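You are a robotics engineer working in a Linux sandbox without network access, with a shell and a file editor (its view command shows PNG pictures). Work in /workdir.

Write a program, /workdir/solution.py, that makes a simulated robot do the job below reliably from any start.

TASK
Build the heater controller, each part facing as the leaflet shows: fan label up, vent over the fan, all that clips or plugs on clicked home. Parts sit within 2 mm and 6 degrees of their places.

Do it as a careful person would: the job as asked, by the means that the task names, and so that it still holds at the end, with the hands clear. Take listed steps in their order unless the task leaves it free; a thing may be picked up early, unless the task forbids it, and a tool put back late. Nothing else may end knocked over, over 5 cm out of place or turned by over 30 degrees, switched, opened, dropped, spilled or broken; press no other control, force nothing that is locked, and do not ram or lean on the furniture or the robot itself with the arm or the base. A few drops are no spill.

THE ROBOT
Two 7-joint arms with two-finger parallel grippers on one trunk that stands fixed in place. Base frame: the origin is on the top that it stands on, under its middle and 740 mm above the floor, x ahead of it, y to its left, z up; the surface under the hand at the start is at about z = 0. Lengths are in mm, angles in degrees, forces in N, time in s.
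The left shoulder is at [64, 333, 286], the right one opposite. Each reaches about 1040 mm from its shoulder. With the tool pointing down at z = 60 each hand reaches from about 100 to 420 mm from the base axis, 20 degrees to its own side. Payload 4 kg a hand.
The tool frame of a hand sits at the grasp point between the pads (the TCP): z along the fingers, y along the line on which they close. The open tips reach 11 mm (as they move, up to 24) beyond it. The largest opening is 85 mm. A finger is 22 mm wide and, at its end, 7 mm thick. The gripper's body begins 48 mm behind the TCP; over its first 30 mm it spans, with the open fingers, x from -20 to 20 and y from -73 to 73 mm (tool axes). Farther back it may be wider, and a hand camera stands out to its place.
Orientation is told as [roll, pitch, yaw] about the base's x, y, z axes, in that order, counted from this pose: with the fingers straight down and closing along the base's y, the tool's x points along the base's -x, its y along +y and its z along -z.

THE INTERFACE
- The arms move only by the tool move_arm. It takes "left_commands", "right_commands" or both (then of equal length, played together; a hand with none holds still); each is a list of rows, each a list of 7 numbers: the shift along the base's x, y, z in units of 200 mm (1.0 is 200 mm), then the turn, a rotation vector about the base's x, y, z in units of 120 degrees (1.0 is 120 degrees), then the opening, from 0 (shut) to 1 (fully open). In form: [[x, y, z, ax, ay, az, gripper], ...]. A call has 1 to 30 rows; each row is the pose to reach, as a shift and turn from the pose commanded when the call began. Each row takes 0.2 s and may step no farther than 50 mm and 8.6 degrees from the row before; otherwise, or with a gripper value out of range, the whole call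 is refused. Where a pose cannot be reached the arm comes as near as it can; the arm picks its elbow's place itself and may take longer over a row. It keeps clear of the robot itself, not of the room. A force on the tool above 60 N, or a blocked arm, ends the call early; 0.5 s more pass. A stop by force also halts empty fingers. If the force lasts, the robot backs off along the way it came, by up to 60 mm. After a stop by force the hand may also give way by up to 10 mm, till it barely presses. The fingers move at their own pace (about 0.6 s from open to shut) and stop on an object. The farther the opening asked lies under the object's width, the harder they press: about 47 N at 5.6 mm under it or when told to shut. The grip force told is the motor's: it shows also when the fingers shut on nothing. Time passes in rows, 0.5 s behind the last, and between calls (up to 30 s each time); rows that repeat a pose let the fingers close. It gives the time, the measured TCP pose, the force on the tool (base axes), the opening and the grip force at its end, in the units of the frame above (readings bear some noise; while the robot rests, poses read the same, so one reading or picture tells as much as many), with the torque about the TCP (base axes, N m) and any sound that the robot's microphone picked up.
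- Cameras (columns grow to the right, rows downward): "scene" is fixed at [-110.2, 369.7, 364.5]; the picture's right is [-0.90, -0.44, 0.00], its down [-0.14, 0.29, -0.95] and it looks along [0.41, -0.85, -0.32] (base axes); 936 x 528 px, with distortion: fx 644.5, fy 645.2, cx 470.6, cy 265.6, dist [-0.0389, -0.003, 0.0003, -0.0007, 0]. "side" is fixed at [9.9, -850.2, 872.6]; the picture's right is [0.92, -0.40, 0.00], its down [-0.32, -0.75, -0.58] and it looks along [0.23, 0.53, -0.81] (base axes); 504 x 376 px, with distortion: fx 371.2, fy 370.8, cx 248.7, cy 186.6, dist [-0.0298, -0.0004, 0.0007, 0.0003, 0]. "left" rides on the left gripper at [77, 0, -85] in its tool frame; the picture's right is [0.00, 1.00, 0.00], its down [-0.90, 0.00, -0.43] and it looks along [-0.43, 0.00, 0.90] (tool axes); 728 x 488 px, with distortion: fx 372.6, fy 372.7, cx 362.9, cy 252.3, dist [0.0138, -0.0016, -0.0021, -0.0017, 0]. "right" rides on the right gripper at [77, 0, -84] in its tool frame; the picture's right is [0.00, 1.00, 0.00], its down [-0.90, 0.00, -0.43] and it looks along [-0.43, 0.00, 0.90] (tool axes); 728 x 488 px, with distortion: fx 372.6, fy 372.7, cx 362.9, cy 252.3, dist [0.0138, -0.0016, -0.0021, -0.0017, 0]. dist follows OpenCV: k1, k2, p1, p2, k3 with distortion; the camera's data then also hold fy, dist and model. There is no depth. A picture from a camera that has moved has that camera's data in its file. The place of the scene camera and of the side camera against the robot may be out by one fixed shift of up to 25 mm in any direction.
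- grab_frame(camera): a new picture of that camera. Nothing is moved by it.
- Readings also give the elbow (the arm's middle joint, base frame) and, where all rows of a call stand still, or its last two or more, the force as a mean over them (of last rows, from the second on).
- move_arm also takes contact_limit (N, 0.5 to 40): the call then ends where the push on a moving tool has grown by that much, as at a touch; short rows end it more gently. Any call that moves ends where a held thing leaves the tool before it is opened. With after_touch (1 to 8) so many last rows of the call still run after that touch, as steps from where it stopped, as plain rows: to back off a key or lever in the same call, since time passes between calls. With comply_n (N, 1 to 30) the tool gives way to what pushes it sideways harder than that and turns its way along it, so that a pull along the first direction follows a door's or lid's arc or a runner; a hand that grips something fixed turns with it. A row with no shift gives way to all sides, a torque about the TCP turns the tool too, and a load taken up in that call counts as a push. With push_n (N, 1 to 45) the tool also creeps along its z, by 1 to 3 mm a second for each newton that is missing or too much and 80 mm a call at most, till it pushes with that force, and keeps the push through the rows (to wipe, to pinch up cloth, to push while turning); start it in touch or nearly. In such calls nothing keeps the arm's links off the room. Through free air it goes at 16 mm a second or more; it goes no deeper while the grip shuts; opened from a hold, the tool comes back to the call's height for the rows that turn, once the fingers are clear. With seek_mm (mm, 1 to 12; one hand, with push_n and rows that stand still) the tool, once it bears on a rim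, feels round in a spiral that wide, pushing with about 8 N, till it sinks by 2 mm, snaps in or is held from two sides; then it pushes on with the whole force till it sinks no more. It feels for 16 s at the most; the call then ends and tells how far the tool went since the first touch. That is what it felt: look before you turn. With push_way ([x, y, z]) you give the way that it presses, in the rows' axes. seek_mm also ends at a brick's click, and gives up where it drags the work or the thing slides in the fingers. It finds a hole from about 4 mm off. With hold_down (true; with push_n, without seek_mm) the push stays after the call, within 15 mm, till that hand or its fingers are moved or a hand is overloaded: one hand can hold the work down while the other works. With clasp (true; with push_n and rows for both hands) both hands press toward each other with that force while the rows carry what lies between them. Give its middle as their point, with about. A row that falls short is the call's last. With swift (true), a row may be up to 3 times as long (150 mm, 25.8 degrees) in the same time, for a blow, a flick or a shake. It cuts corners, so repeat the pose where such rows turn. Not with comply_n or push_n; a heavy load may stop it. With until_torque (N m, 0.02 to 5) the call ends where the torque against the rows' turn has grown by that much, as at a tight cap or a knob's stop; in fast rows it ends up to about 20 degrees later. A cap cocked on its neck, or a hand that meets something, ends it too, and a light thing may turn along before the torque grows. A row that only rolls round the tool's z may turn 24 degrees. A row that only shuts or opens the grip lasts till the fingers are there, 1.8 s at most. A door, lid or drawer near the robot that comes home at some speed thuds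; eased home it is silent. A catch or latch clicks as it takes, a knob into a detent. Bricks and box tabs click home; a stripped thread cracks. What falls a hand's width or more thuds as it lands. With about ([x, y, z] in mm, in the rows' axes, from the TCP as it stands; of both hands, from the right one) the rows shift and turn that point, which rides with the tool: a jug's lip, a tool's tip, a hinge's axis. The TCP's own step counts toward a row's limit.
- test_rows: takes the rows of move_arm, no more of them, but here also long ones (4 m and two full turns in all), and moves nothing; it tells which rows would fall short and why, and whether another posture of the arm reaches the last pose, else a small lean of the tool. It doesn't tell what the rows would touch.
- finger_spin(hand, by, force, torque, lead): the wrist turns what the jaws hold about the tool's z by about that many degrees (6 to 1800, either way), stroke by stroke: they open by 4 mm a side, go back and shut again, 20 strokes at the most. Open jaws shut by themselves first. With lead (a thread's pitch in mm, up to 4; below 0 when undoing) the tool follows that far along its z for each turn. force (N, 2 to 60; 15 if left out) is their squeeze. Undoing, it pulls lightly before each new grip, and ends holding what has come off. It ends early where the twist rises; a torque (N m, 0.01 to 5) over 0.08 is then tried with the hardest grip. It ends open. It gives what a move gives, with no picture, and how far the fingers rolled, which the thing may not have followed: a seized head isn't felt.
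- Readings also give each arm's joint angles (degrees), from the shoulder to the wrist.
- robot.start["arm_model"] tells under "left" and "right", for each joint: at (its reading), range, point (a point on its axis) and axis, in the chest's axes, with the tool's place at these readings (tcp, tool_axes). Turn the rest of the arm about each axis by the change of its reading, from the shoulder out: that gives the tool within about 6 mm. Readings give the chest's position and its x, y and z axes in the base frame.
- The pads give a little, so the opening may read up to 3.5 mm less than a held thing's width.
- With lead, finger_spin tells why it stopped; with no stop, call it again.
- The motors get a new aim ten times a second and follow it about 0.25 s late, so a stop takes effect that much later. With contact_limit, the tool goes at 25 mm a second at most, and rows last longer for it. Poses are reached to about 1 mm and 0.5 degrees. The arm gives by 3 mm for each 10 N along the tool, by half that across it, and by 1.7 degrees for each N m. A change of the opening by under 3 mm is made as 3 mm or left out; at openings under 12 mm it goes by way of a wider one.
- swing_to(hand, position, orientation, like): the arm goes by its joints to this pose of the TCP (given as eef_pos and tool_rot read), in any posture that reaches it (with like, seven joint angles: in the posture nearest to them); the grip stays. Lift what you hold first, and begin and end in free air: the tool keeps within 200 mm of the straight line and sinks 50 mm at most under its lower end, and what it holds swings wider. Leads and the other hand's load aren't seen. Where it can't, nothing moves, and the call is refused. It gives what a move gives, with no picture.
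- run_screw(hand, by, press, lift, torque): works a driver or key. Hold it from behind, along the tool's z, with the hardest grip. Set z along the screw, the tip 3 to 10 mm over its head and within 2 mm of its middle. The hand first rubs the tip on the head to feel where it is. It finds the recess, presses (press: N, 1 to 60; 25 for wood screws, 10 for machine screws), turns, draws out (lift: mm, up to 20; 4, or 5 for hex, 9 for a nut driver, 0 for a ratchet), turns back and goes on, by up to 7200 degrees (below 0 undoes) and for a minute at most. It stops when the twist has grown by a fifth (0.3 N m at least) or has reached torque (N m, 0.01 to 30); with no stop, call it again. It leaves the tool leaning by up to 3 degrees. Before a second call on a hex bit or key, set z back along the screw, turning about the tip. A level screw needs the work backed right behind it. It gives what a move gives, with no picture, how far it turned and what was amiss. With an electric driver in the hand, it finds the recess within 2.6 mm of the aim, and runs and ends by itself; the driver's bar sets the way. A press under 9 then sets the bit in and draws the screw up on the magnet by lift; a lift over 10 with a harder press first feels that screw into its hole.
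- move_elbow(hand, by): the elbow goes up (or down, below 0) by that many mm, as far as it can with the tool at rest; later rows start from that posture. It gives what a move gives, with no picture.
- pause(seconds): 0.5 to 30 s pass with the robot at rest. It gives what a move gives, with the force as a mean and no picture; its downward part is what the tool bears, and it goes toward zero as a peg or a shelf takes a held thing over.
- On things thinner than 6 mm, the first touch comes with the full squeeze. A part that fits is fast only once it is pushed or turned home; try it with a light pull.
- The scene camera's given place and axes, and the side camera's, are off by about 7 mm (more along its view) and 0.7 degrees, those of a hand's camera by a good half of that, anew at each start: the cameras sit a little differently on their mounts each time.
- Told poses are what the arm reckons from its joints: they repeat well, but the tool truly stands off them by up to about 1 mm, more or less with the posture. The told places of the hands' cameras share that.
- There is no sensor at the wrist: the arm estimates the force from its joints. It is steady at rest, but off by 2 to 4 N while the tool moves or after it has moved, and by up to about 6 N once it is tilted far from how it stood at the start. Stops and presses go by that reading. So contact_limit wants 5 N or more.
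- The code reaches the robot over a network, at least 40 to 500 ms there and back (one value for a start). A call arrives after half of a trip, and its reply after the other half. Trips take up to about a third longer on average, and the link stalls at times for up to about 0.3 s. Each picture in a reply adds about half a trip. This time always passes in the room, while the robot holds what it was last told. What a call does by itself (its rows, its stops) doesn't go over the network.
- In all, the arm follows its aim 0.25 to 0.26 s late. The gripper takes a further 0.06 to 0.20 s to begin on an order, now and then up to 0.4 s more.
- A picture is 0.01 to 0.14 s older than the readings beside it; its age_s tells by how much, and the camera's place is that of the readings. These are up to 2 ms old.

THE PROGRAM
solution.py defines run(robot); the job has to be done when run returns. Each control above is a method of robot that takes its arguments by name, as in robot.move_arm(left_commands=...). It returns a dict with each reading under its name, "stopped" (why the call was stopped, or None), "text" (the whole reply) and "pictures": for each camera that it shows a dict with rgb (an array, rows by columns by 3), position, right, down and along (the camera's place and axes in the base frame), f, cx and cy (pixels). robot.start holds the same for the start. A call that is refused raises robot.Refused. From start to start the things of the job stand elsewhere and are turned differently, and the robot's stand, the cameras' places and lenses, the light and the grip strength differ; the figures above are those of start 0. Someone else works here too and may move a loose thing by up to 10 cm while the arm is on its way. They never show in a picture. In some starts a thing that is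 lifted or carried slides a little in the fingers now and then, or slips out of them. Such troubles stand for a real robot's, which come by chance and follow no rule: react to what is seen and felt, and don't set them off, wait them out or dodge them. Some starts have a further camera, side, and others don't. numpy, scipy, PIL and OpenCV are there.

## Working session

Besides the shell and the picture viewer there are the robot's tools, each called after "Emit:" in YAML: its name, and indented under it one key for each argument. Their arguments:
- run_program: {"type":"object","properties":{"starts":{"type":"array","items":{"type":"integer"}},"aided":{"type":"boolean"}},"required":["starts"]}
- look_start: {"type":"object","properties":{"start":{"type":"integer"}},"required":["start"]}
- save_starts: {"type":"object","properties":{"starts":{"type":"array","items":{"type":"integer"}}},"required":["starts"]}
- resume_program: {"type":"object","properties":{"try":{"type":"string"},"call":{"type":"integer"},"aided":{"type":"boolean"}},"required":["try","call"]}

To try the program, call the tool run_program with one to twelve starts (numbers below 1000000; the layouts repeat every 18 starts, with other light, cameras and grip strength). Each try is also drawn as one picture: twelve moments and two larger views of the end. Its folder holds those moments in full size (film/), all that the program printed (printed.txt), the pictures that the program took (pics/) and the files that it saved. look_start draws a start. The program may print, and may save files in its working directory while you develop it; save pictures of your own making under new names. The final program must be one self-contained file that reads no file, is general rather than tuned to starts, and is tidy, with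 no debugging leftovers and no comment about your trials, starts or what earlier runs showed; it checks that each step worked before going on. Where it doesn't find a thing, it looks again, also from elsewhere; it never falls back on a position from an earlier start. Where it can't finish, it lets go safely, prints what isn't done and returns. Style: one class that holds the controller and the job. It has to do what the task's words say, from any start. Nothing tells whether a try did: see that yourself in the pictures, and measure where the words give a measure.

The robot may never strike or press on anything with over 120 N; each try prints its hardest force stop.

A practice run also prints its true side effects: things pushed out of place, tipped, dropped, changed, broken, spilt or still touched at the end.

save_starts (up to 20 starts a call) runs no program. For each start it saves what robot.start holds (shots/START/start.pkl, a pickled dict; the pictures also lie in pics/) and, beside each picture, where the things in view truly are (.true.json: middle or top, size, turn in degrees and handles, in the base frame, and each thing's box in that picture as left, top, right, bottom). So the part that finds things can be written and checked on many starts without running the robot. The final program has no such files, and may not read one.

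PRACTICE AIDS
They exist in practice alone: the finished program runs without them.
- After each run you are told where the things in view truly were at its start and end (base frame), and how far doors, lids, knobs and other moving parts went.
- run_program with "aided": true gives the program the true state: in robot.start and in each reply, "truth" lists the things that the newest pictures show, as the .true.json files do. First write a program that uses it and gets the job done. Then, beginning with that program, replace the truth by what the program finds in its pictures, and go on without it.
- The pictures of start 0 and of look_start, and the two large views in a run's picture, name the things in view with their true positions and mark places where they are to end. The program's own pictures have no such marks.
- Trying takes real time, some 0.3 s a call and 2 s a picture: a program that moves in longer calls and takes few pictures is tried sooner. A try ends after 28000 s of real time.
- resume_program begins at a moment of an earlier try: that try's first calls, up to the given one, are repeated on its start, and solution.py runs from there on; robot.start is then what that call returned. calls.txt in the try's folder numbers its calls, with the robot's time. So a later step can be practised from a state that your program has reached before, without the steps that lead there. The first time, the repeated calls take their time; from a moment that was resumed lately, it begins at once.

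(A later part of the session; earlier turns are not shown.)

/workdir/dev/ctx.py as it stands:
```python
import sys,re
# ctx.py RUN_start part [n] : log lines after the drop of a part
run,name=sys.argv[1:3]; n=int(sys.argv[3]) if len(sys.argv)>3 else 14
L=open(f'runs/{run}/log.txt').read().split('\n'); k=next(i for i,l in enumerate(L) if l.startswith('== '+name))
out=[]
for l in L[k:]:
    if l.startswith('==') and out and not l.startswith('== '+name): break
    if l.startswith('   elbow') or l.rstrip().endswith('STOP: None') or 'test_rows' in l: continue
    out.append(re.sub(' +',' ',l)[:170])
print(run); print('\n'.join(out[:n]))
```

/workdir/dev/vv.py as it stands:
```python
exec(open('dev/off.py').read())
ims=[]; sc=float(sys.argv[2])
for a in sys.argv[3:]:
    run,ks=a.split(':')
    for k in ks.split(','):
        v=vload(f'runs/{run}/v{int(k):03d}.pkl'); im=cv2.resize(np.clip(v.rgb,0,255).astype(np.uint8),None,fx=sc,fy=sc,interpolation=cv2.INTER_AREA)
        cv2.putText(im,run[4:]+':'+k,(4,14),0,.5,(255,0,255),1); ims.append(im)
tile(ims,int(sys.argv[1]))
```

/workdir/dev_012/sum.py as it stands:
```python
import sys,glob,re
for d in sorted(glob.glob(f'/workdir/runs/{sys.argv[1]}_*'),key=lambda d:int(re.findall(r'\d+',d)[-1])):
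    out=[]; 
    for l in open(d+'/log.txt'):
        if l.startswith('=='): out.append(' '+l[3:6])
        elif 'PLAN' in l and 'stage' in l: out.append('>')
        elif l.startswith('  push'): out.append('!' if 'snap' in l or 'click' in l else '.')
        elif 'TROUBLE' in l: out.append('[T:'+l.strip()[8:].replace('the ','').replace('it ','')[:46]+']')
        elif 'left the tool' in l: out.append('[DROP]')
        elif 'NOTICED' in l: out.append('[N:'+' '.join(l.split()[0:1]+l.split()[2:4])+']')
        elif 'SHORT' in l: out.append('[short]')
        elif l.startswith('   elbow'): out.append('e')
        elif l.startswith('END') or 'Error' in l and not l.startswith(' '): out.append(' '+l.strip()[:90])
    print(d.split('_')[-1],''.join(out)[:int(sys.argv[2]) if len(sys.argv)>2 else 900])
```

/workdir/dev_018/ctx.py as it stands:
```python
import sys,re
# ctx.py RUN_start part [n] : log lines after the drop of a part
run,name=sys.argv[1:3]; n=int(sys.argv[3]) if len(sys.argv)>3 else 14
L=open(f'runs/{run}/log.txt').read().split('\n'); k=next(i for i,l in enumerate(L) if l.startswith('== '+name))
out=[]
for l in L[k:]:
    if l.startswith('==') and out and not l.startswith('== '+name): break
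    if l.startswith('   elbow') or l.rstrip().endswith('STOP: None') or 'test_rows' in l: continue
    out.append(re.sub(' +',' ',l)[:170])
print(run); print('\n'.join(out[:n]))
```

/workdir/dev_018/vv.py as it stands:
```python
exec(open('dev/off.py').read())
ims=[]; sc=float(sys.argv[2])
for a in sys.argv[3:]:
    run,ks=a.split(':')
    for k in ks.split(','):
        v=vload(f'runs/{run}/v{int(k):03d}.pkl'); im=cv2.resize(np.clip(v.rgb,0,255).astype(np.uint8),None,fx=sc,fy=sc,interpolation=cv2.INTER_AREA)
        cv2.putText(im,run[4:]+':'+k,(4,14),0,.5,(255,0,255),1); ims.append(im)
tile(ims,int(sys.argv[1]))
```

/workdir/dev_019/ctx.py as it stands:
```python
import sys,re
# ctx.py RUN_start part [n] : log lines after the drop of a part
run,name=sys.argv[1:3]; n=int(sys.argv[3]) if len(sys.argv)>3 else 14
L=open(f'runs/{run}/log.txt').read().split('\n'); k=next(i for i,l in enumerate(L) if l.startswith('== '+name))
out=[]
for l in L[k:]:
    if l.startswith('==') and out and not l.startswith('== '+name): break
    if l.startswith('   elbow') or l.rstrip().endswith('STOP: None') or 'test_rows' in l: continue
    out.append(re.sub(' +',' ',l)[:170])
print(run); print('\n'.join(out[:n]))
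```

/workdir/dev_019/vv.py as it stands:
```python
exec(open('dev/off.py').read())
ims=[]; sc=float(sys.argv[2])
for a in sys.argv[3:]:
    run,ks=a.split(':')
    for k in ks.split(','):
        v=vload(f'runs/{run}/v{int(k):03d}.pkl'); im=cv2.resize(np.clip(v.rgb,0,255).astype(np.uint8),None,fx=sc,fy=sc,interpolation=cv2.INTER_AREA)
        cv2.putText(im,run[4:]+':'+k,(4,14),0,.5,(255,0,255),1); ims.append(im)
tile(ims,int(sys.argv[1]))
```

Emit:
run_program:
  starts: [36,37,39,40,42,43,44,46,47,48,49,74]

```text
start 36: the program ran to its end; ended at 1298 s after 904 calls; force stops 0; side effects: none; picture: runs/019_start36/film.png
truly, at the start (base frame, mm): controller base middle [325.0, -390.0, 13.0], turned -90.0 degrees; controller board middle [357.0, -176.0, 17.0], turned -94.0 degrees; cooling fan middle [287.0, -604.0, 10.0], turned 165.0 degrees; power module middle [398.0, -587.0, 11.0], turned 98.0 degrees; humidity sensor middle [200.0, -419.0, 12.0], turned 145.0 degrees; board spacer middle [180.0, -357.0, 5.0], turned -125.0 degrees; board spacer middle [241.0, -295.0, 5.0], turned 35.0 degrees; board spacer middle [442.0, -153.0, 5.0], turned 76.0 degrees; board spacer middle [237.0, -369.0, 5.0], turned -38.0 degrees; board clip middle [105.0, -433.0, 6.0], turned 68.0 degrees; board clip middle [174.0, -30.0, 6.0], turned 100.0 degrees; board clip middle [231.0, -215.0, 6.0], turned -161.0 degrees; board clip middle [448.0, -340.0, 6.0], turned -82.0 degrees; relay middle [190.0, -317.0, 8.0], turned 30.0 degrees; relay middle [410.0, -396.0, 8.0], turned -135.0 degrees; radio module middle [425.0, -93.0, 9.0], turned 17.0 degrees
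truly, at the end (base frame, mm): controller base middle [326.0, -392.0, 13.0], turned -89.0 degrees; controller board middle [326.0, -364.0, 19.0], turned -89.0 degrees; cooling fan middle [353.0, -451.0, 15.0], turned -180.0 degrees; power module middle [297.0, -440.0, 16.0], turned 91.0 degrees; humidity sensor middle [297.0, -468.0, 17.0], turned 91.0 degrees; board spacer middle [305.0, -409.0, 10.0], turned -124.0 degrees; board spacer middle [304.0, -319.0, 10.0], turned -66.0 degrees; board spacer middle [346.0, -319.0, 10.0], turned 63.0 degrees; board spacer middle [347.0, -409.0, 10.0], turned -37.0 degrees; board clip middle [305.0, -409.0, 23.0], turned 128.0 degrees; board clip middle [346.0, -319.0, 23.0], turned 41.0 degrees; board clip middle [304.0, -319.0, 23.0], turned -161.0 degrees; board clip middle [347.0, -409.0, 23.0], turned -97.0 degrees; relay middle [326.0, -355.0, 28.0], turned -89.0 degrees; relay middle [325.0, -335.0, 28.0], turned -89.0 degrees; radio module middle [326.0, -376.0, 25.0], turned -89.0 degrees

start 37: the program ran to its end; ended at 1161 s after 938 calls; force stops 0; side effects: none; picture: runs/019_start37/film.png
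truly, at the start (base frame, mm): controller base middle [268.0, -426.0, 13.0], turned -148.0 degrees; controller board middle [353.0, -237.0, 17.0], turned -88.0 degrees; cooling fan middle [132.0, -600.0, 10.0], turned 119.0 degrees; power module middle [119.0, -703.0, 11.0], turned 101.0 degrees; humidity sensor middle [149.0, -789.0, 12.0], turned -120.0 degrees; board spacer middle [377.0, -116.0, 5.0], turned 52.0 degrees; board spacer middle [167.0, -96.0, 5.0], turned -11.0 degrees; board spacer middle [409.0, -72.0, 5.0], turned 123.0 degrees; board spacer middle [259.0, -170.0, 5.0], turned 91.0 degrees; board clip middle [242.0, -220.0, 6.0], turned -142.0 degrees; board clip middle [422.0, -145.0, 6.0], turned -74.0 degrees; board clip middle [347.0, -68.0, 6.0], turned -115.0 degrees; board clip middle [479.0, -124.0, 6.0], turned -149.0 degrees; relay middle [192.0, -244.0, 8.0], turned 119.0 degrees; relay middle [617.0, -140.0, 8.0], turned 83.0 degrees; radio module middle [246.0, -262.0, 9.0], turned -99.0 degrees
truly, at the end (base frame, mm): controller base middle [270.0, -426.0, 13.0], turned -149.0 degrees; controller board middle [294.0, -411.0, 19.0], turned -149.0 degrees; cooling fan middle [233.0, -479.0, 15.0], turned 121.0 degrees; power module middle [215.0, -424.0, 16.0], turned -149.0 degrees; humidity sensor middle [190.0, -439.0, 17.0], turned -149.0 degrees; board spacer middle [344.0, -407.0, 10.0], turned 8.0 degrees; board spacer middle [267.0, -453.0, 10.0], turned -100.0 degrees; board spacer middle [322.0, -371.0, 10.0], turned 80.0 degrees; board spacer middle [245.0, -417.0, 10.0], turned 35.0 degrees; board clip middle [245.0, -417.0, 23.0], turned 158.0 degrees; board clip middle [322.0, -371.0, 23.0], turned -118.0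 degrees; board clip middle [344.0, -407.0, 23.0], turned -174.0 degrees; board clip middle [266.0, -453.0, 23.0], turned 152.0 degrees; relay middle [319.0, -396.0, 28.0], turned -149.0 degrees; relay middle [302.0, -407.0, 28.0], turned -149.0 degrees; radio module middle [284.0, -417.0, 25.0], turned -149.0 degrees

start 39: the program ran to its end; ended at 1178 s after 880 calls; force stops 0; side effects: none; picture: runs/019_start39/film.png
truly, at the start (base frame, mm): controller base middle [179.0, 121.0, 13.0], turned 61.0 degrees; controller board middle [433.0, 204.0, 17.0], turned -94.0 degrees; cooling fan middle [357.0, 65.0, 10.0], turned -6.0 degrees; power module middle [116.0, -32.0, 11.0], turned 95.0 degrees; humidity sensor middle [175.0, -85.0, 12.0], turned 167.0 degrees; board spacer middle [248.0, 258.0, 5.0], turned 135.0 degrees; board spacer middle [213.0, 482.0, 5.0], turned 81.0 degrees; board spacer middle [469.0, 344.0, 5.0], turned -28.0 degrees; board spacer middle [313.0, 200.0, 5.0], turned -43.0 degrees; board clip middle [461.0, 400.0, 6.0], turned -39.0 degrees; board clip middle [218.0, -22.0, 6.0], turned -73.0 degrees; board clip middle [493.0, 89.0, 6.0], turned 113.0 degrees; board clip middle [404.0, 372.0, 6.0], turned -87.0 degrees; relay middle [218.0, 360.0, 8.0], turned -115.0 degrees; relay middle [440.0, -42.0, 8.0], turned 70.0 degrees; radio module middle [280.0, 305.0, 9.0], turned -164.0 degrees
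truly, at the end (base frame, mm): controller base middle [179.0, 117.0, 13.0], turned 61.0 degrees; controller board middle [166.0, 93.0, 19.0], turned 61.0 degrees; cooling fan middle [185.0, 181.0, 15.0], turned 61.0 degrees; power module middle [228.0, 144.0, 16.0], turned 61.0 degrees; humidity sensor middle [242.0, 168.0, 17.0], turned -119.0 degrees; board spacer middle [163.0, 43.0, 10.0], turned 135.0 degrees; board spacer middle [169.0, 142.0, 10.0], turned -41.0 degrees; board spacer middle [206.0, 122.0, 10.0], turned -82.0 degrees; board spacer middle [126.0, 63.0, 10.0], turned -28.0 degrees; board clip middle [206.0, 122.0, 23.0], turned -98.0 degrees; board clip middle [162.0, 43.0, 23.0], turned -72.0 degrees; board clip middle [169.0, 142.0, 23.0], turned 39.0 degrees; board clip middle [126.0, 63.0, 23.0], turned -161.0 degrees; relay middle [152.0, 68.0, 28.0], turned 61.0 degrees; relay middle [161.0, 85.0, 28.0], turned 61.0 degrees; radio module middle [171.0, 104.0, 25.0], turned 61.0 degrees

start 40: the program ran to its end; ended at 1311 s after 1034 calls; force stops 0; side effects: none; picture: runs/019_start40/film.png
truly, at the start (base frame, mm): controller base middle [325.0, -290.0, 13.0], turned -90.0 degrees; controller board middle [409.0, -103.0, 17.0], turned -96.0 degrees; cooling fan middle [102.0, -437.0, 10.0], turned -139.0 degrees; power module middle [205.0, -382.0, 11.0], turned -151.0 degrees; humidity sensor middle [158.0, -604.0, 12.0], turned 48.0 degrees; board spacer middle [272.0, -148.0, 5.0], turned -145.0 degrees; board spacer middle [392.0, -10.0, 5.0], turned 122.0 degrees; board spacer middle [10.0, -82.0, 5.0], turned 51.0 degrees; board spacer middle [429.0, -19.0, 5.0], turned 151.0 degrees;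 board clip middle [353.0, 13.0, 6.0], turned -111.0 degrees; board clip middle [126.0, -218.0, 6.0], turned 142.0 degrees; board clip middle [514.0, -4.0, 6.0], turned -70.0 degrees; board clip middle [550.0, 20.0, 6.0], turned -87.0 degrees; relay middle [216.0, -93.0, 8.0], turned -134.0 degrees; relay middle [180.0, -297.0, 8.0], turned 100.0 degrees; radio module middle [473.0, -107.0, 9.0], turned 8.0 degrees
truly, at the end (base frame, mm): controller base middle [326.0, -293.0, 13.0], turned -91.0 degrees; controller board middle [327.0, -265.0, 19.0], turned -91.0 degrees; cooling fan middle [352.0, -352.0, 15.0], turned -1.0 degrees; power module middle [296.0, -340.0, 16.0], turned -91.0 degrees; humidity sensor middle [296.0, -368.0, 17.0], turned 89.0 degrees; board spacer middle [348.0, -221.0, 10.0], turned -153.0 degrees; board spacer middle [347.0, -310.0, 10.0], turned 70.0 degrees; board spacer middle [305.0, -310.0, 10.0], turned -158.0 degrees; board clip middle [348.0, -220.0, 23.0], turned -128.0 degrees; board clip middle [305.0, -310.0, 23.0], turned 156.0 degrees; board clip middle [306.0, -220.0, 23.0], turned -101.0 degrees; board clip middle [347.0, -310.0, 23.0], turned -118.0 degrees; relay middle [328.0, -236.0, 28.0], turned -91.0 degrees; relay middle [327.0, -256.0, 28.0], turned 90.0 degrees; radio module middle [327.0, -277.0, 25.0], turned -91.0 degrees; terminal plug middle [327.0, -296.0, 26.0], turned 90.0 degrees

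start 42: the program ran to its end; ended at 1120 s after 883 calls; force stops 0; side effects: none; picture: runs/019_start42/film.png
truly, at the start (base frame, mm): controller base middle [324.0, -412.0, 13.0], turned -90.0 degrees; controller board middle [372.0, -245.0, 17.0], turned -90.0 degrees; cooling fan middle [62.0, -675.0, 10.0], turned 83.0 degrees; power module middle [326.0, -580.0, 11.0], turned -113.0 degrees; humidity sensor middle [244.0, -541.0, 12.0], turned 68.0 degrees; board spacer middle [196.0, -452.0, 5.0], turned 63.0 degrees; board spacer middle [51.0, -428.0, 5.0], turned 8.0 degrees; board spacer middle [196.0, -275.0, 5.0], turned 131.0 degrees; board spacer middle [438.0, -144.0, 5.0], turned 31.0 degrees; board clip middle [228.0, -105.0, 6.0], turned -70.0 degrees; board clip middle [237.0, -497.0, 6.0], turned -157.0 degrees; board clip middle [282.0, -229.0, 6.0], turned -156.0 degrees; board clip middle [462.0, -338.0, 6.0], turned -22.0 degrees; relay middle [412.0, -518.0, 8.0], turned -38.0 degrees; relay middle [114.0, -403.0, 8.0], turned 45.0 degrees; radio module middle [237.0, -161.0, 9.0], turned 108.0 degrees
truly, at the end (base frame, mm): controller base middle [326.0, -410.0, 13.0], turned -91.0 degrees; controller board middle [327.0, -382.0, 19.0], turned -91.0 degrees; cooling fan middle [351.0, -470.0, 15.0], turned 89.0 degrees; power module middle [295.0, -456.0, 16.0], turned -91.0 degrees; humidity sensor middle [294.0, -485.0, 17.0], turned 89.0 degrees; board spacer middle [306.0, -337.0, 10.0], turned 47.0 degrees; board spacer middle [347.0, -427.0, 10.0], turned 15.0 degrees; board clip middle [304.0, -427.0, 23.0], turned -99.0 degrees; relay middle [327.0, -373.0, 28.0], turned -91.0 degrees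; relay middle [327.0, -353.0, 28.0], turned -90.0 degrees; radio module middle [326.0, -394.0, 25.0], turned -91.0 degrees; terminal plug middle [326.0, -413.0, 26.0], turned -91.0 degrees; controller hood middle [326.0, -410.0, 32.0], turned -91.0 degrees; display module middle [326.0, -410.0, 57.0], turned -91.0 degrees; red control knob middle [297.0, -348.0, 56.0], turned -102.0 degrees; red control knob middle [295.0, -472.0, 56.0], turned 59.0 degrees

start 43: the program ran to its end; ended at 1090 s after 918 calls; force stops 0; side effects: none; picture: runs/019_start43/film.png
truly, at the start (base frame, mm): controller base middle [275.0, 60.0, 13.0], turned -90.0 degrees; controller board middle [351.0, 276.0, 17.0], turned -77.0 degrees; cooling fan middle [151.0, 77.0, 10.0], turned -92.0 degrees; power module middle [110.0, -48.0, 11.0], turned -167.0 degrees; humidity sensor middle [110.0, -266.0, 12.0], turned 12.0 degrees; board spacer middle [456.0, 368.0, 5.0], turned 57.0 degrees; board spacer middle [276.0, 420.0, 5.0], turned 112.0 degrees; board spacer middle [203.0, 314.0, 5.0], turned 77.0 degrees; board spacer middle [307.0, 193.0, 5.0], turned 11.0 degrees; board clip middle [426.0, 137.0, 6.0], turned -143.0 degrees; board clip middle [297.0, -104.0, 6.0], turned 180.0 degrees; board clip middle [162.0, 137.0, 6.0], turned -139.0 degrees; board clip middle [379.0, 69.0, 6.0], turned -53.0 degrees; relay middle [199.0, 263.0, 8.0], turned 128.0 degrees; relay middle [204.0, 202.0, 8.0], turned -59.0 degrees; radio module middle [144.0, 260.0, 9.0], turned -139.0 degrees
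truly, at the end (base frame, mm): controller base middle [276.0, 60.0, 13.0], turned -90.0 degrees; controller board middle [276.0, 88.0, 19.0], turned -90.0 degrees; cooling fan middle [302.0, 0.0, 15.0], turned -90.0 degrees; power module middle [246.0, 13.0, 16.0], turned -90.0 degrees; humidity sensor middle [246.0, -15.0, 17.0], turned -90.0 degrees; board spacer middle [297.0, 43.0, 10.0], turned -2.0 degrees; board spacer middle [255.0, 43.0, 10.0], turned 6.0 degrees; board spacer middle [298.0, 133.0, 10.0], turned 59.0 degrees; board spacer middle [256.0, 133.0, 10.0], turned 16.0 degrees; board clip middle [297.0, 43.0, 23.0], turned -39.0 degrees; board clip middle [256.0, 133.0, 23.0], turned -166.0 degrees; board clip middle [255.0, 43.0, 23.0], turned -154.0 degrees; board clip middle [298.0, 133.0, 23.0], turned -54.0 degrees; relay middle [276.0, 117.0, 28.0], turned -90.0 degrees; relay middle [276.0, 97.0, 28.0], turned -91.0 degrees; radio module middle [276.0, 76.0, 25.0], turned -90.0 degrees

start 44: the program ran to its end; ended at 946 s after 869 calls; force stops 0; side effects: none; picture: runs/019_start44/film.png
truly, at the start (base frame, mm): controller base middle [328.0, 135.0, 13.0], turned -134.0 degrees; controller board middle [477.0, 230.0, 17.0], turned -135.0 degrees; cooling fan middle [107.0, 86.0, 10.0], turned 98.0 degrees; power module middle [167.0, 142.0, 11.0], turned -151.0 degrees; humidity sensor middle [154.0, 208.0, 12.0], turned 147.0 degrees; board spacer middle [562.0, 334.0, 5.0], turned 11.0 degrees; board spacer middle [561.0, 404.0, 5.0], turned 75.0 degrees; board spacer middle [365.0, 390.0, 5.0], turned 68.0 degrees; board spacer middle [193.0, 301.0, 5.0], turned 88.0 degrees; board clip middle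 [499.0, 394.0, 6.0], turned 53.0 degrees; board clip middle [375.0, 355.0, 6.0], turned -146.0 degrees; board clip middle [492.0, 517.0, 6.0], turned 158.0 degrees; board clip middle [445.0, 342.0, 6.0], turned 158.0 degrees; relay middle [223.0, 392.0, 8.0], turned -132.0 degrees; relay middle [430.0, 276.0, 8.0], turned 143.0 degrees; radio module middle [197.0, 240.0, 9.0], turned -84.0 degrees
truly, at the end (base frame, mm): controller base middle [327.0, 136.0, 13.0], turned -134.0 degrees; controller board middle [346.0, 156.0, 19.0], turned -134.0 degrees; cooling fan middle [303.0, 76.0, 15.0], turned 46.0 degrees; power module middle [272.0, 124.0, 16.0], turned -134.0 degrees; humidity sensor middle [253.0, 104.0, 17.0], turned -135.0 degrees; board spacer middle [300.0, 138.0, 10.0], turned -19.0 degrees; board spacer middle [363.0, 202.0, 10.0], turned 23.0 degrees; board spacer middle [330.0, 109.0, 10.0], turned 24.0 degrees; board spacer middle [393.0, 173.0, 10.0], turned 61.0 degrees; board clip middle [330.0, 109.0, 23.0], turned 8.0 degrees; board clip middle [393.0, 173.0, 23.0], turned -175.0 degrees; board clip middle [300.0, 139.0, 23.0], turned 113.0 degrees; board clip middle [363.0, 203.0, 23.0], turned 128.0 degrees; relay middle [352.0, 162.0, 28.0], turned -134.0 degrees; radio module middle [338.0, 147.0, 25.0], turned -134.0 degrees; terminal plug middle [325.0, 134.0, 26.0], turned 46.0 degrees

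start 46: the program ran to its end; ended at 1085 s after 851 calls; force stops 0; side effects: none; picture: runs/019_start46/film.png
truly, at the start (base frame, mm): controller base middle [323.0, -330.0, 13.0], turned 88.0 degrees; controller board middle [407.0, -134.0, 17.0], turned -106.0 degrees; cooling fan middle [107.0, -431.0, 10.0], turned -67.0 degrees; power module middle [172.0, -578.0, 11.0], turned -162.0 degrees; humidity sensor middle [380.0, -520.0, 12.0], turned -174.0 degrees; board spacer middle [228.0, -470.0, 5.0], turned -51.0 degrees; board spacer middle [181.0, -258.0, 5.0], turned -52.0 degrees; board spacer middle [109.0, -115.0, 5.0], turned -141.0 degrees; board spacer middle [142.0, -103.0, 5.0], turned -82.0 degrees; board clip middle [287.0, -74.0, 6.0], turned 173.0 degrees; board clip middle [166.0, -423.0, 6.0], turned -96.0 degrees; board clip middle [159.0, -214.0, 6.0], turned 14.0 degrees; board clip middle [395.0, 10.0, 6.0], turned 178.0 degrees; relay middle [217.0, -324.0, 8.0], turned 95.0 degrees; relay middle [490.0, -35.0, 8.0], turned -70.0 degrees; radio module middle [44.0, -76.0, 9.0], turned 163.0 degrees
truly, at the end (base frame, mm): controller base middle [325.0, -327.0, 13.0], turned 88.0 degrees; controller board middle [324.0, -355.0, 19.0], turned 88.0 degrees; cooling fan middle [300.0, -268.0, 15.0], turned 88.0 degrees; power module middle [355.0, -282.0, 16.0], turned -92.0 degrees; humidity sensor middle [356.0, -253.0, 17.0], turned -92.0 degrees; board spacer middle [344.0, -401.0, 10.0], turned 38.0 degrees; board spacer middle [346.0, -311.0, 10.0], turned -38.0 degrees; board spacer middle [304.0, -310.0, 10.0], turned -128.0 degrees; board spacer middle [302.0, -400.0, 10.0], turned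 142.0 degrees; board clip middle [302.0, -400.0, 23.0], turned 111.0 degrees; board clip middle [346.0, -311.0, 23.0], turned -128.0 degrees; board clip middle [304.0, -310.0, 23.0], turned 27.0 degrees; board clip middle [344.0, -401.0, 23.0], turned 117.0 degrees; relay middle [324.0, -364.0, 29.0], turned 88.0 degrees; relay middle [323.0, -384.0, 28.0], turned 89.0 degrees; radio module middle [324.0, -343.0, 25.0], turned 88.0 degrees

start 47: the program ran to its end; ended at 950 s after 841 calls; force stops 0; side effects: none; picture: runs/019_start47/film.png
truly, at the start (base frame, mm): controller base middle [325.0, -390.0, 13.0], turned -90.0 degrees; controller board middle [364.0, -178.0, 17.0], turned -67.0 degrees; cooling fan middle [72.0, -507.0, 10.0], turned -75.0 degrees; power module middle [227.0, -556.0, 11.0], turned -113.0 degrees; humidity sensor middle [305.0, -585.0, 12.0], turned -64.0 degrees; board spacer middle [458.0, -472.0, 5.0], turned -78.0 degrees; board spacer middle [349.0, -543.0, 5.0], turned 59.0 degrees; board spacer middle [213.0, -282.0, 5.0], turned 77.0 degrees; board spacer middle [484.0, -245.0, 5.0], turned -110.0 degrees; board clip middle [213.0, -112.0, 6.0], turned 122.0 degrees; board clip middle [204.0, -397.0, 6.0], turned 98.0 degrees; board clip middle [160.0, -418.0, 6.0], turned -94.0 degrees; board clip middle [521.0, -109.0, 6.0], turned 5.0 degrees; relay middle [256.0, -87.0, 8.0], turned 137.0 degrees; relay middle [242.0, -168.0, 8.0], turned -134.0 degrees; radio module middle [481.0, -410.0, 9.0], turned 120.0 degrees
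truly, at the end (base frame, mm): controller base middle [327.0, -390.0, 13.0], turned -90.0 degrees; controller board middle [327.0, -362.0, 19.0], turned -90.0 degrees; power module middle [297.0, -437.0, 16.0], turned -90.0 degrees; humidity sensor middle [297.0, -465.0, 17.0], turned -90.0 degrees; board spacer middle [348.0, -407.0, 10.0], turned -76.0 degrees; board spacer middle [348.0, -316.0, 10.0], turned 109.0 degrees; board spacer middle [306.0, -316.0, 10.0], turned 73.0 degrees; board spacer middle [306.0, -406.0, 10.0], turned 19.0 degrees; board clip middle [306.0, -316.0, 23.0], turned 123.0 degrees; board clip middle [348.0, -407.0, 23.0], turned 128.0 degrees; board clip middle [306.0, -406.0, 23.0], turned -93.0 degrees; board clip middle [348.0, -317.0, 23.0], turned -25.0 degrees; relay middle [327.0, -333.0, 28.0], turned -90.0 degrees; relay middle [327.0, -353.0, 28.0], turned -90.0 degrees; radio module middle [327.0, -374.0, 25.0], turned -90.0 degrees; terminal plug middle [327.0, -392.0, 27.0], turned -90.0 degrees

start 48: the program ran to its end; ended at 1274 s after 980 calls; force stops 0; side effects: none; picture: runs/019_start48/film.png
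truly, at the start (base frame, mm): controller base middle [205.0, 6.0, 13.0], turned -86.0 degrees; controller board middle [248.0, 180.0, 17.0], turned -75.0 degrees; cooling fan middle [257.0, -382.0, 10.0], turned -139.0 degrees; power module middle [26.0, -231.0, 11.0], turned -100.0 degrees; humidity sensor middle [91.0, -70.0, 12.0], turned -133.0 degrees; board spacer middle [112.0, 207.0, 5.0], turned -91.0 degrees; board spacer middle [147.0, -135.0, 5.0], turned 63.0 degrees; board spacer middle [352.0, 222.0, 5.0], turned -51.0 degrees; board spacer middle [167.0, 163.0, 5.0], turned 35.0 degrees; board clip middle [325.0, -172.0, 6.0], turned -74.0 degrees; board clip middle [281.0, 298.0, 6.0], turned -73.0 degrees; board clip middle [43.0, 189.0, 6.0], turned -109.0 degrees; board clip middle [173.0, 282.0, 6.0], turned -128.0 degrees; relay middle [373.0, -29.0, 8.0], turned -144.0 degrees; relay middle [344.0, -94.0, 8.0], turned -125.0 degrees; radio module middle [335.0, 89.0, 9.0], turned -20.0 degrees
truly, at the end (base frame, mm): controller base middle [205.0, 9.0, 13.0], turned -86.0 degrees; controller board middle [203.0, 37.0, 19.0], turned -86.0 degrees; cooling fan middle [235.0, -48.0, 15.0], turned -176.0 degrees; power module middle [178.0, -40.0, 16.0], turned -86.0 degrees; humidity sensor middle [180.0, -68.0, 17.0], turned -86.0 degrees; board spacer middle [227.0, -7.0, 10.0], turned -61.0 degrees; board spacer middle [185.0, -10.0, 10.0], turned 69.0 degrees; board clip middle [185.0, -10.0, 23.0], turned 177.0 degrees; board clip middle [221.0, 83.0, 23.0], turned -84.0 degrees; board clip middle [179.0, 80.0, 23.0], turned -120.0 degrees; board clip middle [227.0, -7.0, 23.0], turned -153.0 degrees; relay middle [202.0, 46.0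, 28.0], turned -85.0 degrees; relay middle [201.0, 66.0, 28.0], turned -87.0 degrees; radio module middle [204.0, 25.0, 25.0], turned -86.0 degrees; terminal plug middle [205.0, 6.0, 26.0], turned -86.0 degrees; controller hood middle [205.0, 9.0, 32.0], turned -86.0 degrees

start 49: the program ran to its end; ended at 663 s after 551 calls; force stops 0; side effects: none; picture: runs/019_start49/film.png
truly, at the start (base frame, mm): controller base middle [235.0, -422.0, 13.0], turned -93.0 degrees; controller board middle [340.0, -231.0, 17.0], turned -90.0 degrees; cooling fan middle [6.0, -551.0, 10.0], turned -135.0 degrees; power module middle [181.0, -635.0, 11.0], turned 40.0 degrees; humidity sensor middle [301.0, -548.0, 12.0], turned -24.0 degrees; board spacer middle [61.0, -570.0, 5.0], turned -94.0 degrees; board spacer middle [316.0, -100.0, 5.0], turned -112.0 degrees; board spacer middle [276.0, -98.0, 5.0], turned 166.0 degrees; board spacer middle [378.0, -407.0, 5.0], turned -171.0 degrees; board clip middle [418.0, -380.0, 6.0], turned 155.0 degrees; board clip middle [97.0, 21.0, 6.0], turned -89.0 degrees; board clip middle [272.0, -298.0, 6.0], turned -10.0 degrees; board clip middle [377.0, -78.0, 6.0], turned -89.0 degrees; relay middle [196.0, -248.0, 8.0], turned 26.0 degrees; relay middle [402.0, -170.0, 8.0], turned -78.0 degrees; radio module middle [265.0, -229.0, 9.0], turned 68.0 degrees
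truly, at the end (base frame, mm): controller base middle [237.0, -425.0, 13.0], turned -93.0 degrees; controller board middle [239.0, -398.0, 19.0], turned -94.0 degrees; cooling fan middle [6.0, -551.0, 10.0], turned -135.0 degrees; power module middle [181.0, -635.0, 11.0], turned 40.0 degrees; humidity sensor middle [301.0, -548.0, 12.0], turned -24.0 degrees; board spacer middle [215.0, -441.0, 10.0], turned -114.0 degrees; board spacer middle [257.0, -443.0, 10.0], turned 175.0 degrees; board clip middle [257.0, -443.0, 23.0], turned -118.0 degrees; board clip middle [215.0, -441.0, 23.0], turned -62.0 degrees; board clip middle [262.0, -354.0, 23.0], turned -14.0 degrees; board clip middle [220.0, -351.0, 23.0], turned -107.0 degrees; relay middle [196.0, -248.0, 8.0], turned 26.0 degrees; relay middle [241.0, -370.0, 30.0], turned -94.0 degrees; radio module middle [265.0, -229.0, 9.0], turned 68.0 degrees; terminal plug middle [136.0, -76.0, 6.0], turned 53.0 degrees; controller hood middle [325.0, -673.0, 27.0], turned -154.0 degrees

start 74: the program ran to its end; ended at 2138 s after 1401 calls; force stops 0; side effects: none; picture: runs/019_start74/film.png
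truly, at the start (base frame, mm): controller base middle [207.0, 114.0, 13.0], turned -139.0 degrees; controller board middle [400.0, 256.0, 17.0], turned -145.0 degrees; cooling fan middle [152.0, 352.0, 10.0], turned -52.0 degrees; power module middle [-8.0, -88.0, 11.0], turned 170.0 degrees; humidity sensor middle [33.0, 109.0, 12.0], turned 141.0 degrees; board spacer middle [235.0, 329.0, 5.0], turned -17.0 degrees; board spacer middle [99.0, 273.0, 5.0], turned 47.0 degrees; board spacer middle [610.0, 258.0, 5.0], turned -169.0 degrees; board spacer middle [540.0, 165.0, 5.0], turned 115.0 degrees; board clip middle [351.0, 321.0, 6.0], turned -56.0 degrees; board clip middle [95.0, 47.0, 6.0], turned 17.0 degrees; board clip middle [461.0, 215.0, 6.0], turned 69.0 degrees; board clip middle [255.0, 248.0, 6.0], turned -138.0 degrees; relay middle [456.0, 447.0, 8.0], turned 141.0 degrees; relay middle [296.0, 416.0, 8.0], turned 70.0 degrees; radio module middle [619.0, 130.0, 9.0], turned 64.0 degrees
truly, at the end (base frame, mm): controller base middle [207.0, 117.0, 13.0], turned -139.0 degrees; controller board middle [228.0, 136.0, 19.0], turned -139.0 degrees; cooling fan middle [152.0, 352.0, 10.0], turned -52.0 degrees; power module middle [-8.0, -88.0, 11.0], turned 170.0 degrees; humidity sensor middle [33.0, 109.0, 12.0], turned 141.0 degrees; board spacer middle [249.0, 181.0, 10.0], turned -21.0 degrees; board spacer middle [180.0, 123.0, 10.0], turned 45.0 degrees; board spacer middle [208.0, 91.0, 10.0], turned 142.0 degrees; board spacer middle [276.0, 149.0, 10.0], turned 126.0 degrees; board clip middle [208.0, 90.0, 23.0], turned -106.0 degrees; board clip middle [180.0, 122.0, 23.0], turned -2.0 degrees; board clip middle [276.0, 149.0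, 23.0], turned 78.0 degrees; board clip middle [249.0, 181.0, 23.0], turned -143.0 degrees; relay middle [236.0, 143.0, 28.0], turned 41.0 degrees; relay middle [250.0, 155.0, 28.0], turned -139.0 degrees; radio module middle [619.0, 130.0, 9.0], turned 64.0 degrees
```

```bash
cd /workdir && python3 dev/sum.py 019 1100
```

```text
start36  spa. spa. spa. spa. boa. cli! cli! cli! cli! rel>.>..! rel>.>.! rad[N:radio 0.34][I:radio 0.53]! plu>.! fan. sen. pow. hoo.! dis.! kno! kno! END t 1297.9 real 1429 calls 904
start37  spa. spa. spa. spa. boa. cli! cli.! cli! cli! rel>..! rel>.>..! rad! plu>.[N:plug 0.32][I:plug 0.27][N:plug 0.72][I:plug 0.57]! fan. sen. pow. hoo[T:fingers did not close on it][N:hood 0.85][I:hood 0.80].! dis! kno! kno! END t 1160.5 real 1620 calls 938
start39  spa. spa. spa. spa. boa. cli! cli! cli.! cli! rel>..! rel>.>.! rad.! plu>.! fanU. sen. pow. hoo! dis! kno.! kno! END t 1178.2 real 1537 calls 880
start40  spa. spa. spa[T:fingers did not close on it][N:spacer 0.72][I:spacer 0.65]. spa... boa. cli! cli! cli! cli! rel>..! rel>.>..[T:left arm was stopped: stopped in row 1 (left h].! rad! plu>.>.! fan. sen. pow. hoo.! dis! kno! kno! END t 1311.1 real 2064 calls 1034
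start42  spa. spa[N:spacer 0.64][I:spacer 0.63]. spa. spa. boa. cli! cli! cli.! cli! rel>.! rel>..! rad.! plu>.! fan. sen. pow. hoo! dis.! kno! kno! END t 1119.7 real 1505 calls 883
start43  spa. spa. spa. spa. boa. cli! cli! cli! cli! rel>..! rel>.>.! rad>..! plu>.>.! fan. sen. pow. hoo! dis.! kno! kno! END t 1090.5 real 1448 calls 918
start44  spa. spa. spa. spa. boa. cli.! cli! cli! cli! rel>..! rel>..! rad.! plu>.! fan. sen. pow. hoo! dis[DROP][N:display 0.73][I:display 0.67]! kno! kno! END t 945.5 real 1507 calls 869
start46  spa. spa. spa. spa. boa. cli! cli! cli! cli! rel>..! rel>..! rad>.! plu>.! fan. sen. pow. hoo! dis! kno.! kno! END t 1085.2 real 1272 calls 851
start47  spa. spa. spa. spa. boa. cli! cli! cli! cli.! rel>..! rel>.! rad.! plu>.! fan. sen. pow. hoo! dis! kno! kno! END t 950.1 real 1229 calls 841
start48  spa. spa. spa. spa. boa. cli! cli[T:fingers did not close on it][N:clip 0.72][I:clip 0.67]! cli! cli! rel>..! rel>.>..! rad! plu>.! fan.. sen. pow>.. hoo.! dis! kno! kno[T:has slid in fingers].[I:knob 0.79]! END t 1274.2 real 1678 calls 980
start49  spa. spa. spa. spa. boa. cli! cli! cli! cli! rel>..[T:left arm was stopped: stopped in row 1 (left h]{x5} RuntimeError: the relay: the left arm was stopped: stopped in row 1 (left hand): the arm w END t 663.2 real 1281 calls 551
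start74  spa[I:spacer 0.59]. spa. spa. spa>.. boa. cli.! cli.! cli! cli! rel>.! rel>..! rad[T:no radio is to be seen][short]U{x4}[N:radio 0.58][I:radio 0.61]UU[I:radio 0.65][T:there is no way to take there]UU[I:radio 0.66{x3}][T:there is no way to take there]UU[I:radio 0.63][T:there is no way to take there] RuntimeError: the radio: there is no way to take it there END t 2137.5 real 2047 calls 1401
```

```bash
cd /workdir && python3 dev/ctx.py 019_start49 relay 50 | cut -c1-330; echo; grep -n -B8 -A8 "was stopped" runs/019_start40/log.txt | cut -c1-330
```

```text
019_start49
== relay #336 t=429.5 real=590
 PLAN #337 relay right dir=90 tilt=-45 cost=7.3 stage roll 90 [ 397. -153. 26.] -> [ 329. -142. 29.]
 v36 refit relay s=0.76 d [ 1.45 -0.35 0. ] 0.08 z 8.0
 v37 staged relay slide=-0.3 q=0.71 gap 18.7
 push 4.8:0 3.1:-0 1.0:-1 0.1:2 -0.0:8 | left [-0.75 -0.03 0.08] [ 1. 1. -1.]
 PLAN #366 relay left dir=270 tilt=6 cost=1.6 direct spin 0 [ 325. -121. 38.] -> [ 239. -363. 56.]
 v38 refit relay s=0.73 d [ 0.13 -1.03 0. ] 2.25 z 0.0
 v39 held relay slide=-0.1 q=0.50 gap 19.1
 v39 refit assembly s=0.68 d [ 0.09 -0.02 -0.48] -0.03 z -0.2
 v39 refit board s=0.55 d [ 0.05 -0.11 0. ] 0.17 z 14.8
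 push [-0.93 -0.11] 7.2:1 6.9:4 6.2:6 6.0:8 5.7:10(-0,5) 5.5:12(-0,4) 4.9:14(0,5) 4.6:17(-1,6) 4.5:19(-1,6) 3.8:20(-1,5) 3.8:22(-1,6) 3.7:25(-1,6) 3.5:28(-1,7) | left [ 0
 v40 refit assembly s=0.66 d [ 0.4 -0.57 -0.2 ] -0.18 z -0.4
 v40 seated relay q=0.68 a=0.88 [0.42 1.61 0. ] 0.3
 #428 t=538.8 {} [241.0, -378.0, 66.8] F [0.7, 0.5, 2.2] gap 0.0 STOP: stopped in row 1 (left hand): the arm was blocked; the commanded pose is now the measured one 
 TROUBLE the left arm was stopped: stopped in row 1 (left hand): the arm was blocked; the commanded pose is now the measured one
 v41 refit assembly s=0.62 d [-0.1 -0.09 -0.16] -0.06 z -0.56
 v41 seated relay q=0.34 a=0.72 [ 1.83 -0.16 0. ] 0.4
 #458 t=565.9 {} [239.8, -375.2, 67.3] F [0.9, 1.5, 2.5] gap 0.0 STOP: stopped in row 1 (left hand): the arm was blocked; the commanded pose is now the measured one 
 TROUBLE the left arm was stopped: stopped in row 1 (left hand): the arm was blocked; the commanded pose is now the measured one
 v42 refit assembly s=0.60 d [-0.03 -0.47 0.26] -0.0 z -0.3
 v42 seated relay q=0.36 a=0.79 [ 1.33 -0.72 0. ] -4.4
 #488 t=593.5 {} [239.3, -376.5, 67.0] F [0.4, 0.7, 1.0] gap 0.0 STOP: stopped in row 1 (left hand): the arm was blocked; the commanded pose is now the measured one 
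 TROUBLE the left arm was stopped: stopped in row 1 (left hand): the arm was blocked; the commanded pose is now the measured one
 v43 refit assembly s=0.64 d [ 0.13 -0.74 -0.38] -0.12 z -0.68
 v43 seated relay q=0.46 a=0.78 [ 1.29 -0.27 0. ] -3.3
 #517 t=621.2 {} [239.5, -377.0, 66.9] F [0.8, 1.5, 0.9] gap 0.0 STOP: stopped in row 1 (left hand): the arm was blocked; the commanded pose is now the measured one 
 TROUBLE the left arm was stopped: stopped in row 1 (left hand): the arm was blocked; the commanded pose is now the measured one
 v44 refit assembly s=0.62 d [ 0.21 -0.26 0.17] 0.03 z -0.51
 v44 seated relay q=0.38 a=0.79 [ 1.27 -0.46 0. ] -3.7
 #545 t=648.4 {} [239.4, -376.9, 66.6] F [0.0, 0.5, 0.7] gap 0.0 STOP: stopped in row 1 (left hand): the arm was blocked; the commanded pose is now the measured one 
 TROUBLE the left arm was stopped: stopped in row 1 (left hand): the arm was blocked; the commanded pose is now the measured one
Traceback (most recent call last):
 File "solution.py", line 2058, in run
 try: b.build()
 ~~~~~~~^^
 File "solution.py", line 1918, in build
 self.fit(*self.open_seats()[0])
 ~~~~~~~~^^^^^^^^^^^^^^^^^^^^^^^
 File "solution.py", line 2005, in fit
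 try: super().fit(name,seat)
 ~~~~~~~~~~~^^^^^^^^^^^
 File "solution.py", line 1910, in fit
 raise RuntimeError(f'the {name}: {trouble or "it keeps getting away"}')
RuntimeError: the relay: the left arm was stopped: stopped in row 1 (left hand): the arm was blocked; the commanded pose is now the measured one

END t 663.2 real 1281 calls 551


133-  v52 refit relay s=0.70 d [-0.87 -0.19  0.  ] 0.41 z 0.0
134-  v53 held relay slide=-0.9 q=0.43 gap 18.8
135-  v53 refit assembly s=0.70 d [-0.28  0.26 -0.09] 0.09 z -0.13
136-  v53 refit board s=0.62 d [-0.12  0.18  0.  ] -0.07 z 14.87
137-  push [0.17 0.46] 7.3:0 7.0:3 6.3:6 5.9:8 5.6:11(-1,4) 5.3:13(-2,4) 5.0:16(-2,6) 5.0:19(-1,5) 4.8:22(-2,7) 3.7:23(-2,4) 3.7:26(-2,5) 3.6:28(-1,5) | left [ 0.47 -0.54  3.73] [1. 0. 2.]
138-  v54 refit assembly s=0.65 d [ 0.38  0.29 -0.33] -0.19 z -0.46
139-  v54 seated relay q=0.77 a=0.94 [-0.28  1.85  0.  ] -0.1
140-   #593 t=753.5 {} [327.2, -266.6, 66.4] F [-0.1, -0.1, 0.9] gap 0.0 STOP: stopped in row 1 (left hand): the arm was blocked; the commanded pose is now the measured one  
141:  TROUBLE the left arm was stopped: stopped in row 1 (left hand): the arm was blocked; the commanded pose is now the measured one
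142-   #594 t=754.6 {} [327.0, -267.5, 105.6] F [-0.6, -0.6, -2.1] gap 0.0 STOP: None  
143-   #596 t=756.2 {} [325.5, -255.3, 102.9] F [-1.4, -1.4, 0.1] gap 40.1 STOP: None  
144-  v55 refit assembly s=0.67 d [ 0.07 -0.06  0.17] 0.03 z -0.29
145-  v55 seated relay q=0.41 a=0.82 [0.91 0.08 0.  ] -1.8
146-   #599 t=759.6 {} [325.8, -254.9, 102.7] F [-1.2, -1.8, -0.7] gap 0.0 STOP: None  
147-   #601 t=761.1 {} [325.9, -262.8, 81.5] F [-0.6, 0.3, -1.6] gap 0.0 STOP: None  
148-   #602 t=762.6 {'contact_limit': 15} [325.2, -263.8, 69.5] F [0.1, -0.4, 0.9] gap 0.0 STOP: None  
149-   #603 t=764.0 {} [326.0, -263.2, 70.9] F [-0.3, -0.9, -1.1] gap 0.0 STOP: None  
```

```bash
cd /workdir && head -4 runs/019_start74/log.txt | cut -c1-300; python3 dev/ctx.py 019_start74 radio 60 | cut -c1-260; python3 dev/vv.py 4 0.6 019_start74:1,2,3,4,5,6,7,8
```

```text
  runners-up sen0.47@89
  runners-up sen0.47@95
survey bas0.77 spa0.65 spa0.63 spa0.62 spa0.49? boa0.64 cli0.89 cli0.86 cli0.86 cli0.84 rel0.72 rel0.71 plu0.64 fan0.72 sen0.70 pow0.70 hoo0.68 dis0.65 kno0.87 kno0.87
{'left': array([ 2.76, -2.11,  6.08, -0.5 , -0.14, -0.41]), 'right': array([ 1.23,  4.77,  1.16, -0.06, -0.02, -0.05])}
019_start74
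== radio #555 t=658.1 real=839
 TROUBLE no radio is to be seen
 #709 t=909.8 {} [-278.6, 194.3, 252.2] F [0.3, 0.4, 0.6] gap 85.2 STOP: None ('SHORT', [103.9, 63.8, -83.2, 43.0, 67.0, 104.4, 111.8])
 UNTWIST right [103.3, 63.9, -81.2, 44.9, 65.4, 102.2, 111.1] [57.9, 8.1, -2.3, 89.7, 0.4, 82.2, -0.4]
 TROUBLE no radio is to be seen
 #865 t=1169.4 {} [-278.3, 194.5, 252.4] F [-0.5, 0.5, -0.6] gap 85.2 STOP: None ('SHORT', [103.8, 63.9, -83.8, 43.3, 67.7, 104.4, 111.4])
 UNTWIST right [103.2, 64.0, -81.6, 45.0, 66.0, 102.4, 110.9] [56.2, 8.0, -4.0, 89.8, 0.4, 82.1, -0.3]
 TROUBLE no radio is to be seen
 #1018 t=1420.6 {} [-279.4, 194.5, 250.8] F [-0.6, -0.1, -0.9] gap 85.2 STOP: None ('SHORT', [104.1, 64.3, -84.1, 42.5, 67.9, 104.9, 112.1])
 UNTWIST right [103.4, 64.3, -82.1, 44.3, 66.2, 102.9, 111.5] [55.0, 8.1, -5.5, 89.8, 0.7, 82.0, -0.3]
 TROUBLE no radio is to be seen
 #1171 t=1676.5 {} [-279.2, 194.2, 251.6] F [0.0, -0.5, 0.7] gap 85.2 STOP: None ('SHORT', [104.2, 64.3, -84.2, 42.5, 68.1, 105.1, 111.7])
 UNTWIST right [103.4, 64.3, -81.7, 44.4, 66.1, 102.7, 111.3] [56.7, 7.9, -3.6, 89.9, 0.4, 82.0, -0.3]
 v171 NOTICED radio 0.58 [620. 130. 7.] up [-0. -0. 1.]
 v174 INSPECT radio 0.61 views 3 [619. 129. 0.] up [ 0. -0. 1.] was [-0. -0. 1.]
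 UNTWIST left [11.7, 44.6, -21.4, 67.0, 15.8, 71.1, 107.2] [0.8, 15.9, 1.1, 79.6, -0.1, 84.2, 0.5]
 UNTWIST right [44.0, 25.3, -16.3, 90.0, 7.9, 65.6, 82.9] [58.3, 16.1, -2.3, 79.5, 0.8, 84.3, -0.4]
 v177 INSPECT radio 0.65 views 3 [619. 130. 0.] up [ 0. -0. 1.] was [ 0. -0. 1.]
 TROUBLE there is no way to take it there
 UNTWIST left [11.3, 44.9, -22.1, 68.0, 16.5, 70.0, 107.0] [15.3, 16.2, 0.7, 79.3, -0.2, 84.4, 0.6]
 UNTWIST right [43.6, 14.7, 4.8, 104.4, -1.5, 61.2, 1.9] [55.0, 8.2, -5.9, 89.6, 1.0, 82.3, -0.9]
 v180 INSPECT radio 0.66 views 3 [619. 130. 0.] up [ 0. -0. 1.] was [ 0. -0. 1.]
 TROUBLE there is no way to take it there
 UNTWIST left [13.4, 44.3, -17.7, 67.9, 13.1, 69.5, 109.1] [15.0, 16.3, 0.2, 79.3, 0.1, 84.6, 0.1]
 UNTWIST right [43.8, 14.6, 5.4, 104.6, -1.9, 61.0, 2.3] [55.5, 8.2, -5.5, 89.6, 1.1, 82.2, -1.0]
 v183 INSPECT radio 0.66 views 3 [619. 130. 0.] up [ 0. -0. 1.] was [ 0. -0. 1.]
 TROUBLE there is no way to take it there
 UNTWIST left [10.1, 45.4, -24.9, 67.9, 18.7, 70.4, 105.5] [13.6, 16.4, -1.9, 79.1, 0.6, 84.6, -0.5]
 UNTWIST right [41.8, 14.3, 2.9, 104.9, -1.3, 60.6, 1.4] [53.1, 8.2, -7.8, 89.6, 1.0, 82.2, -0.9]
 v186 INSPECT radio 0.66 views 3 [619. 130. 0.] up [ 0. -0. 1.] was [ 0. -0. 1.]
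 TROUBLE there is no way to take it there
 UNTWIST left [10.1, 45.5, -24.6, 67.7, 18.1, 70.5, 105.7] [13.8, 16.3, -1.5, 79.1, 0.5, 84.7, -0.3]
 UNTWIST right [40.1, 14.5, 0.5, 104.8, -0.3, 60.5, 0.6] [51.4, 8.5, -10.0, 89.4, 1.6, 82.3, -1.3]
 v189 INSPECT radio 0.63 views 3 [619. 130. 0.] up [ 0. -0. 1.] was [ 0. -0. 1.]
 TROUBLE there is no way to take it there
Traceback (most recent call last):
 File "solution.py", line 2058, in run
 try: b.build()
 ~~~~~~~^^
 File "solution.py", line 1918, in build
 self.fit(*self.open_seats()[0])
 ~~~~~~~~^^^^^^^^^^^^^^^^^^^^^^^
 File "solution.py", line 2005, in fit
 try: super().fit(name,seat)
 ~~~~~~~~~~~^^^^^^^^^^^
 File "solution.py", line 1910, in fit
 raise RuntimeError(f'the {name}: {trouble or "it keeps getting away"}')
RuntimeError: the radio: there is no way to take it there

END t 2137.5 real 2047 calls 1401
```

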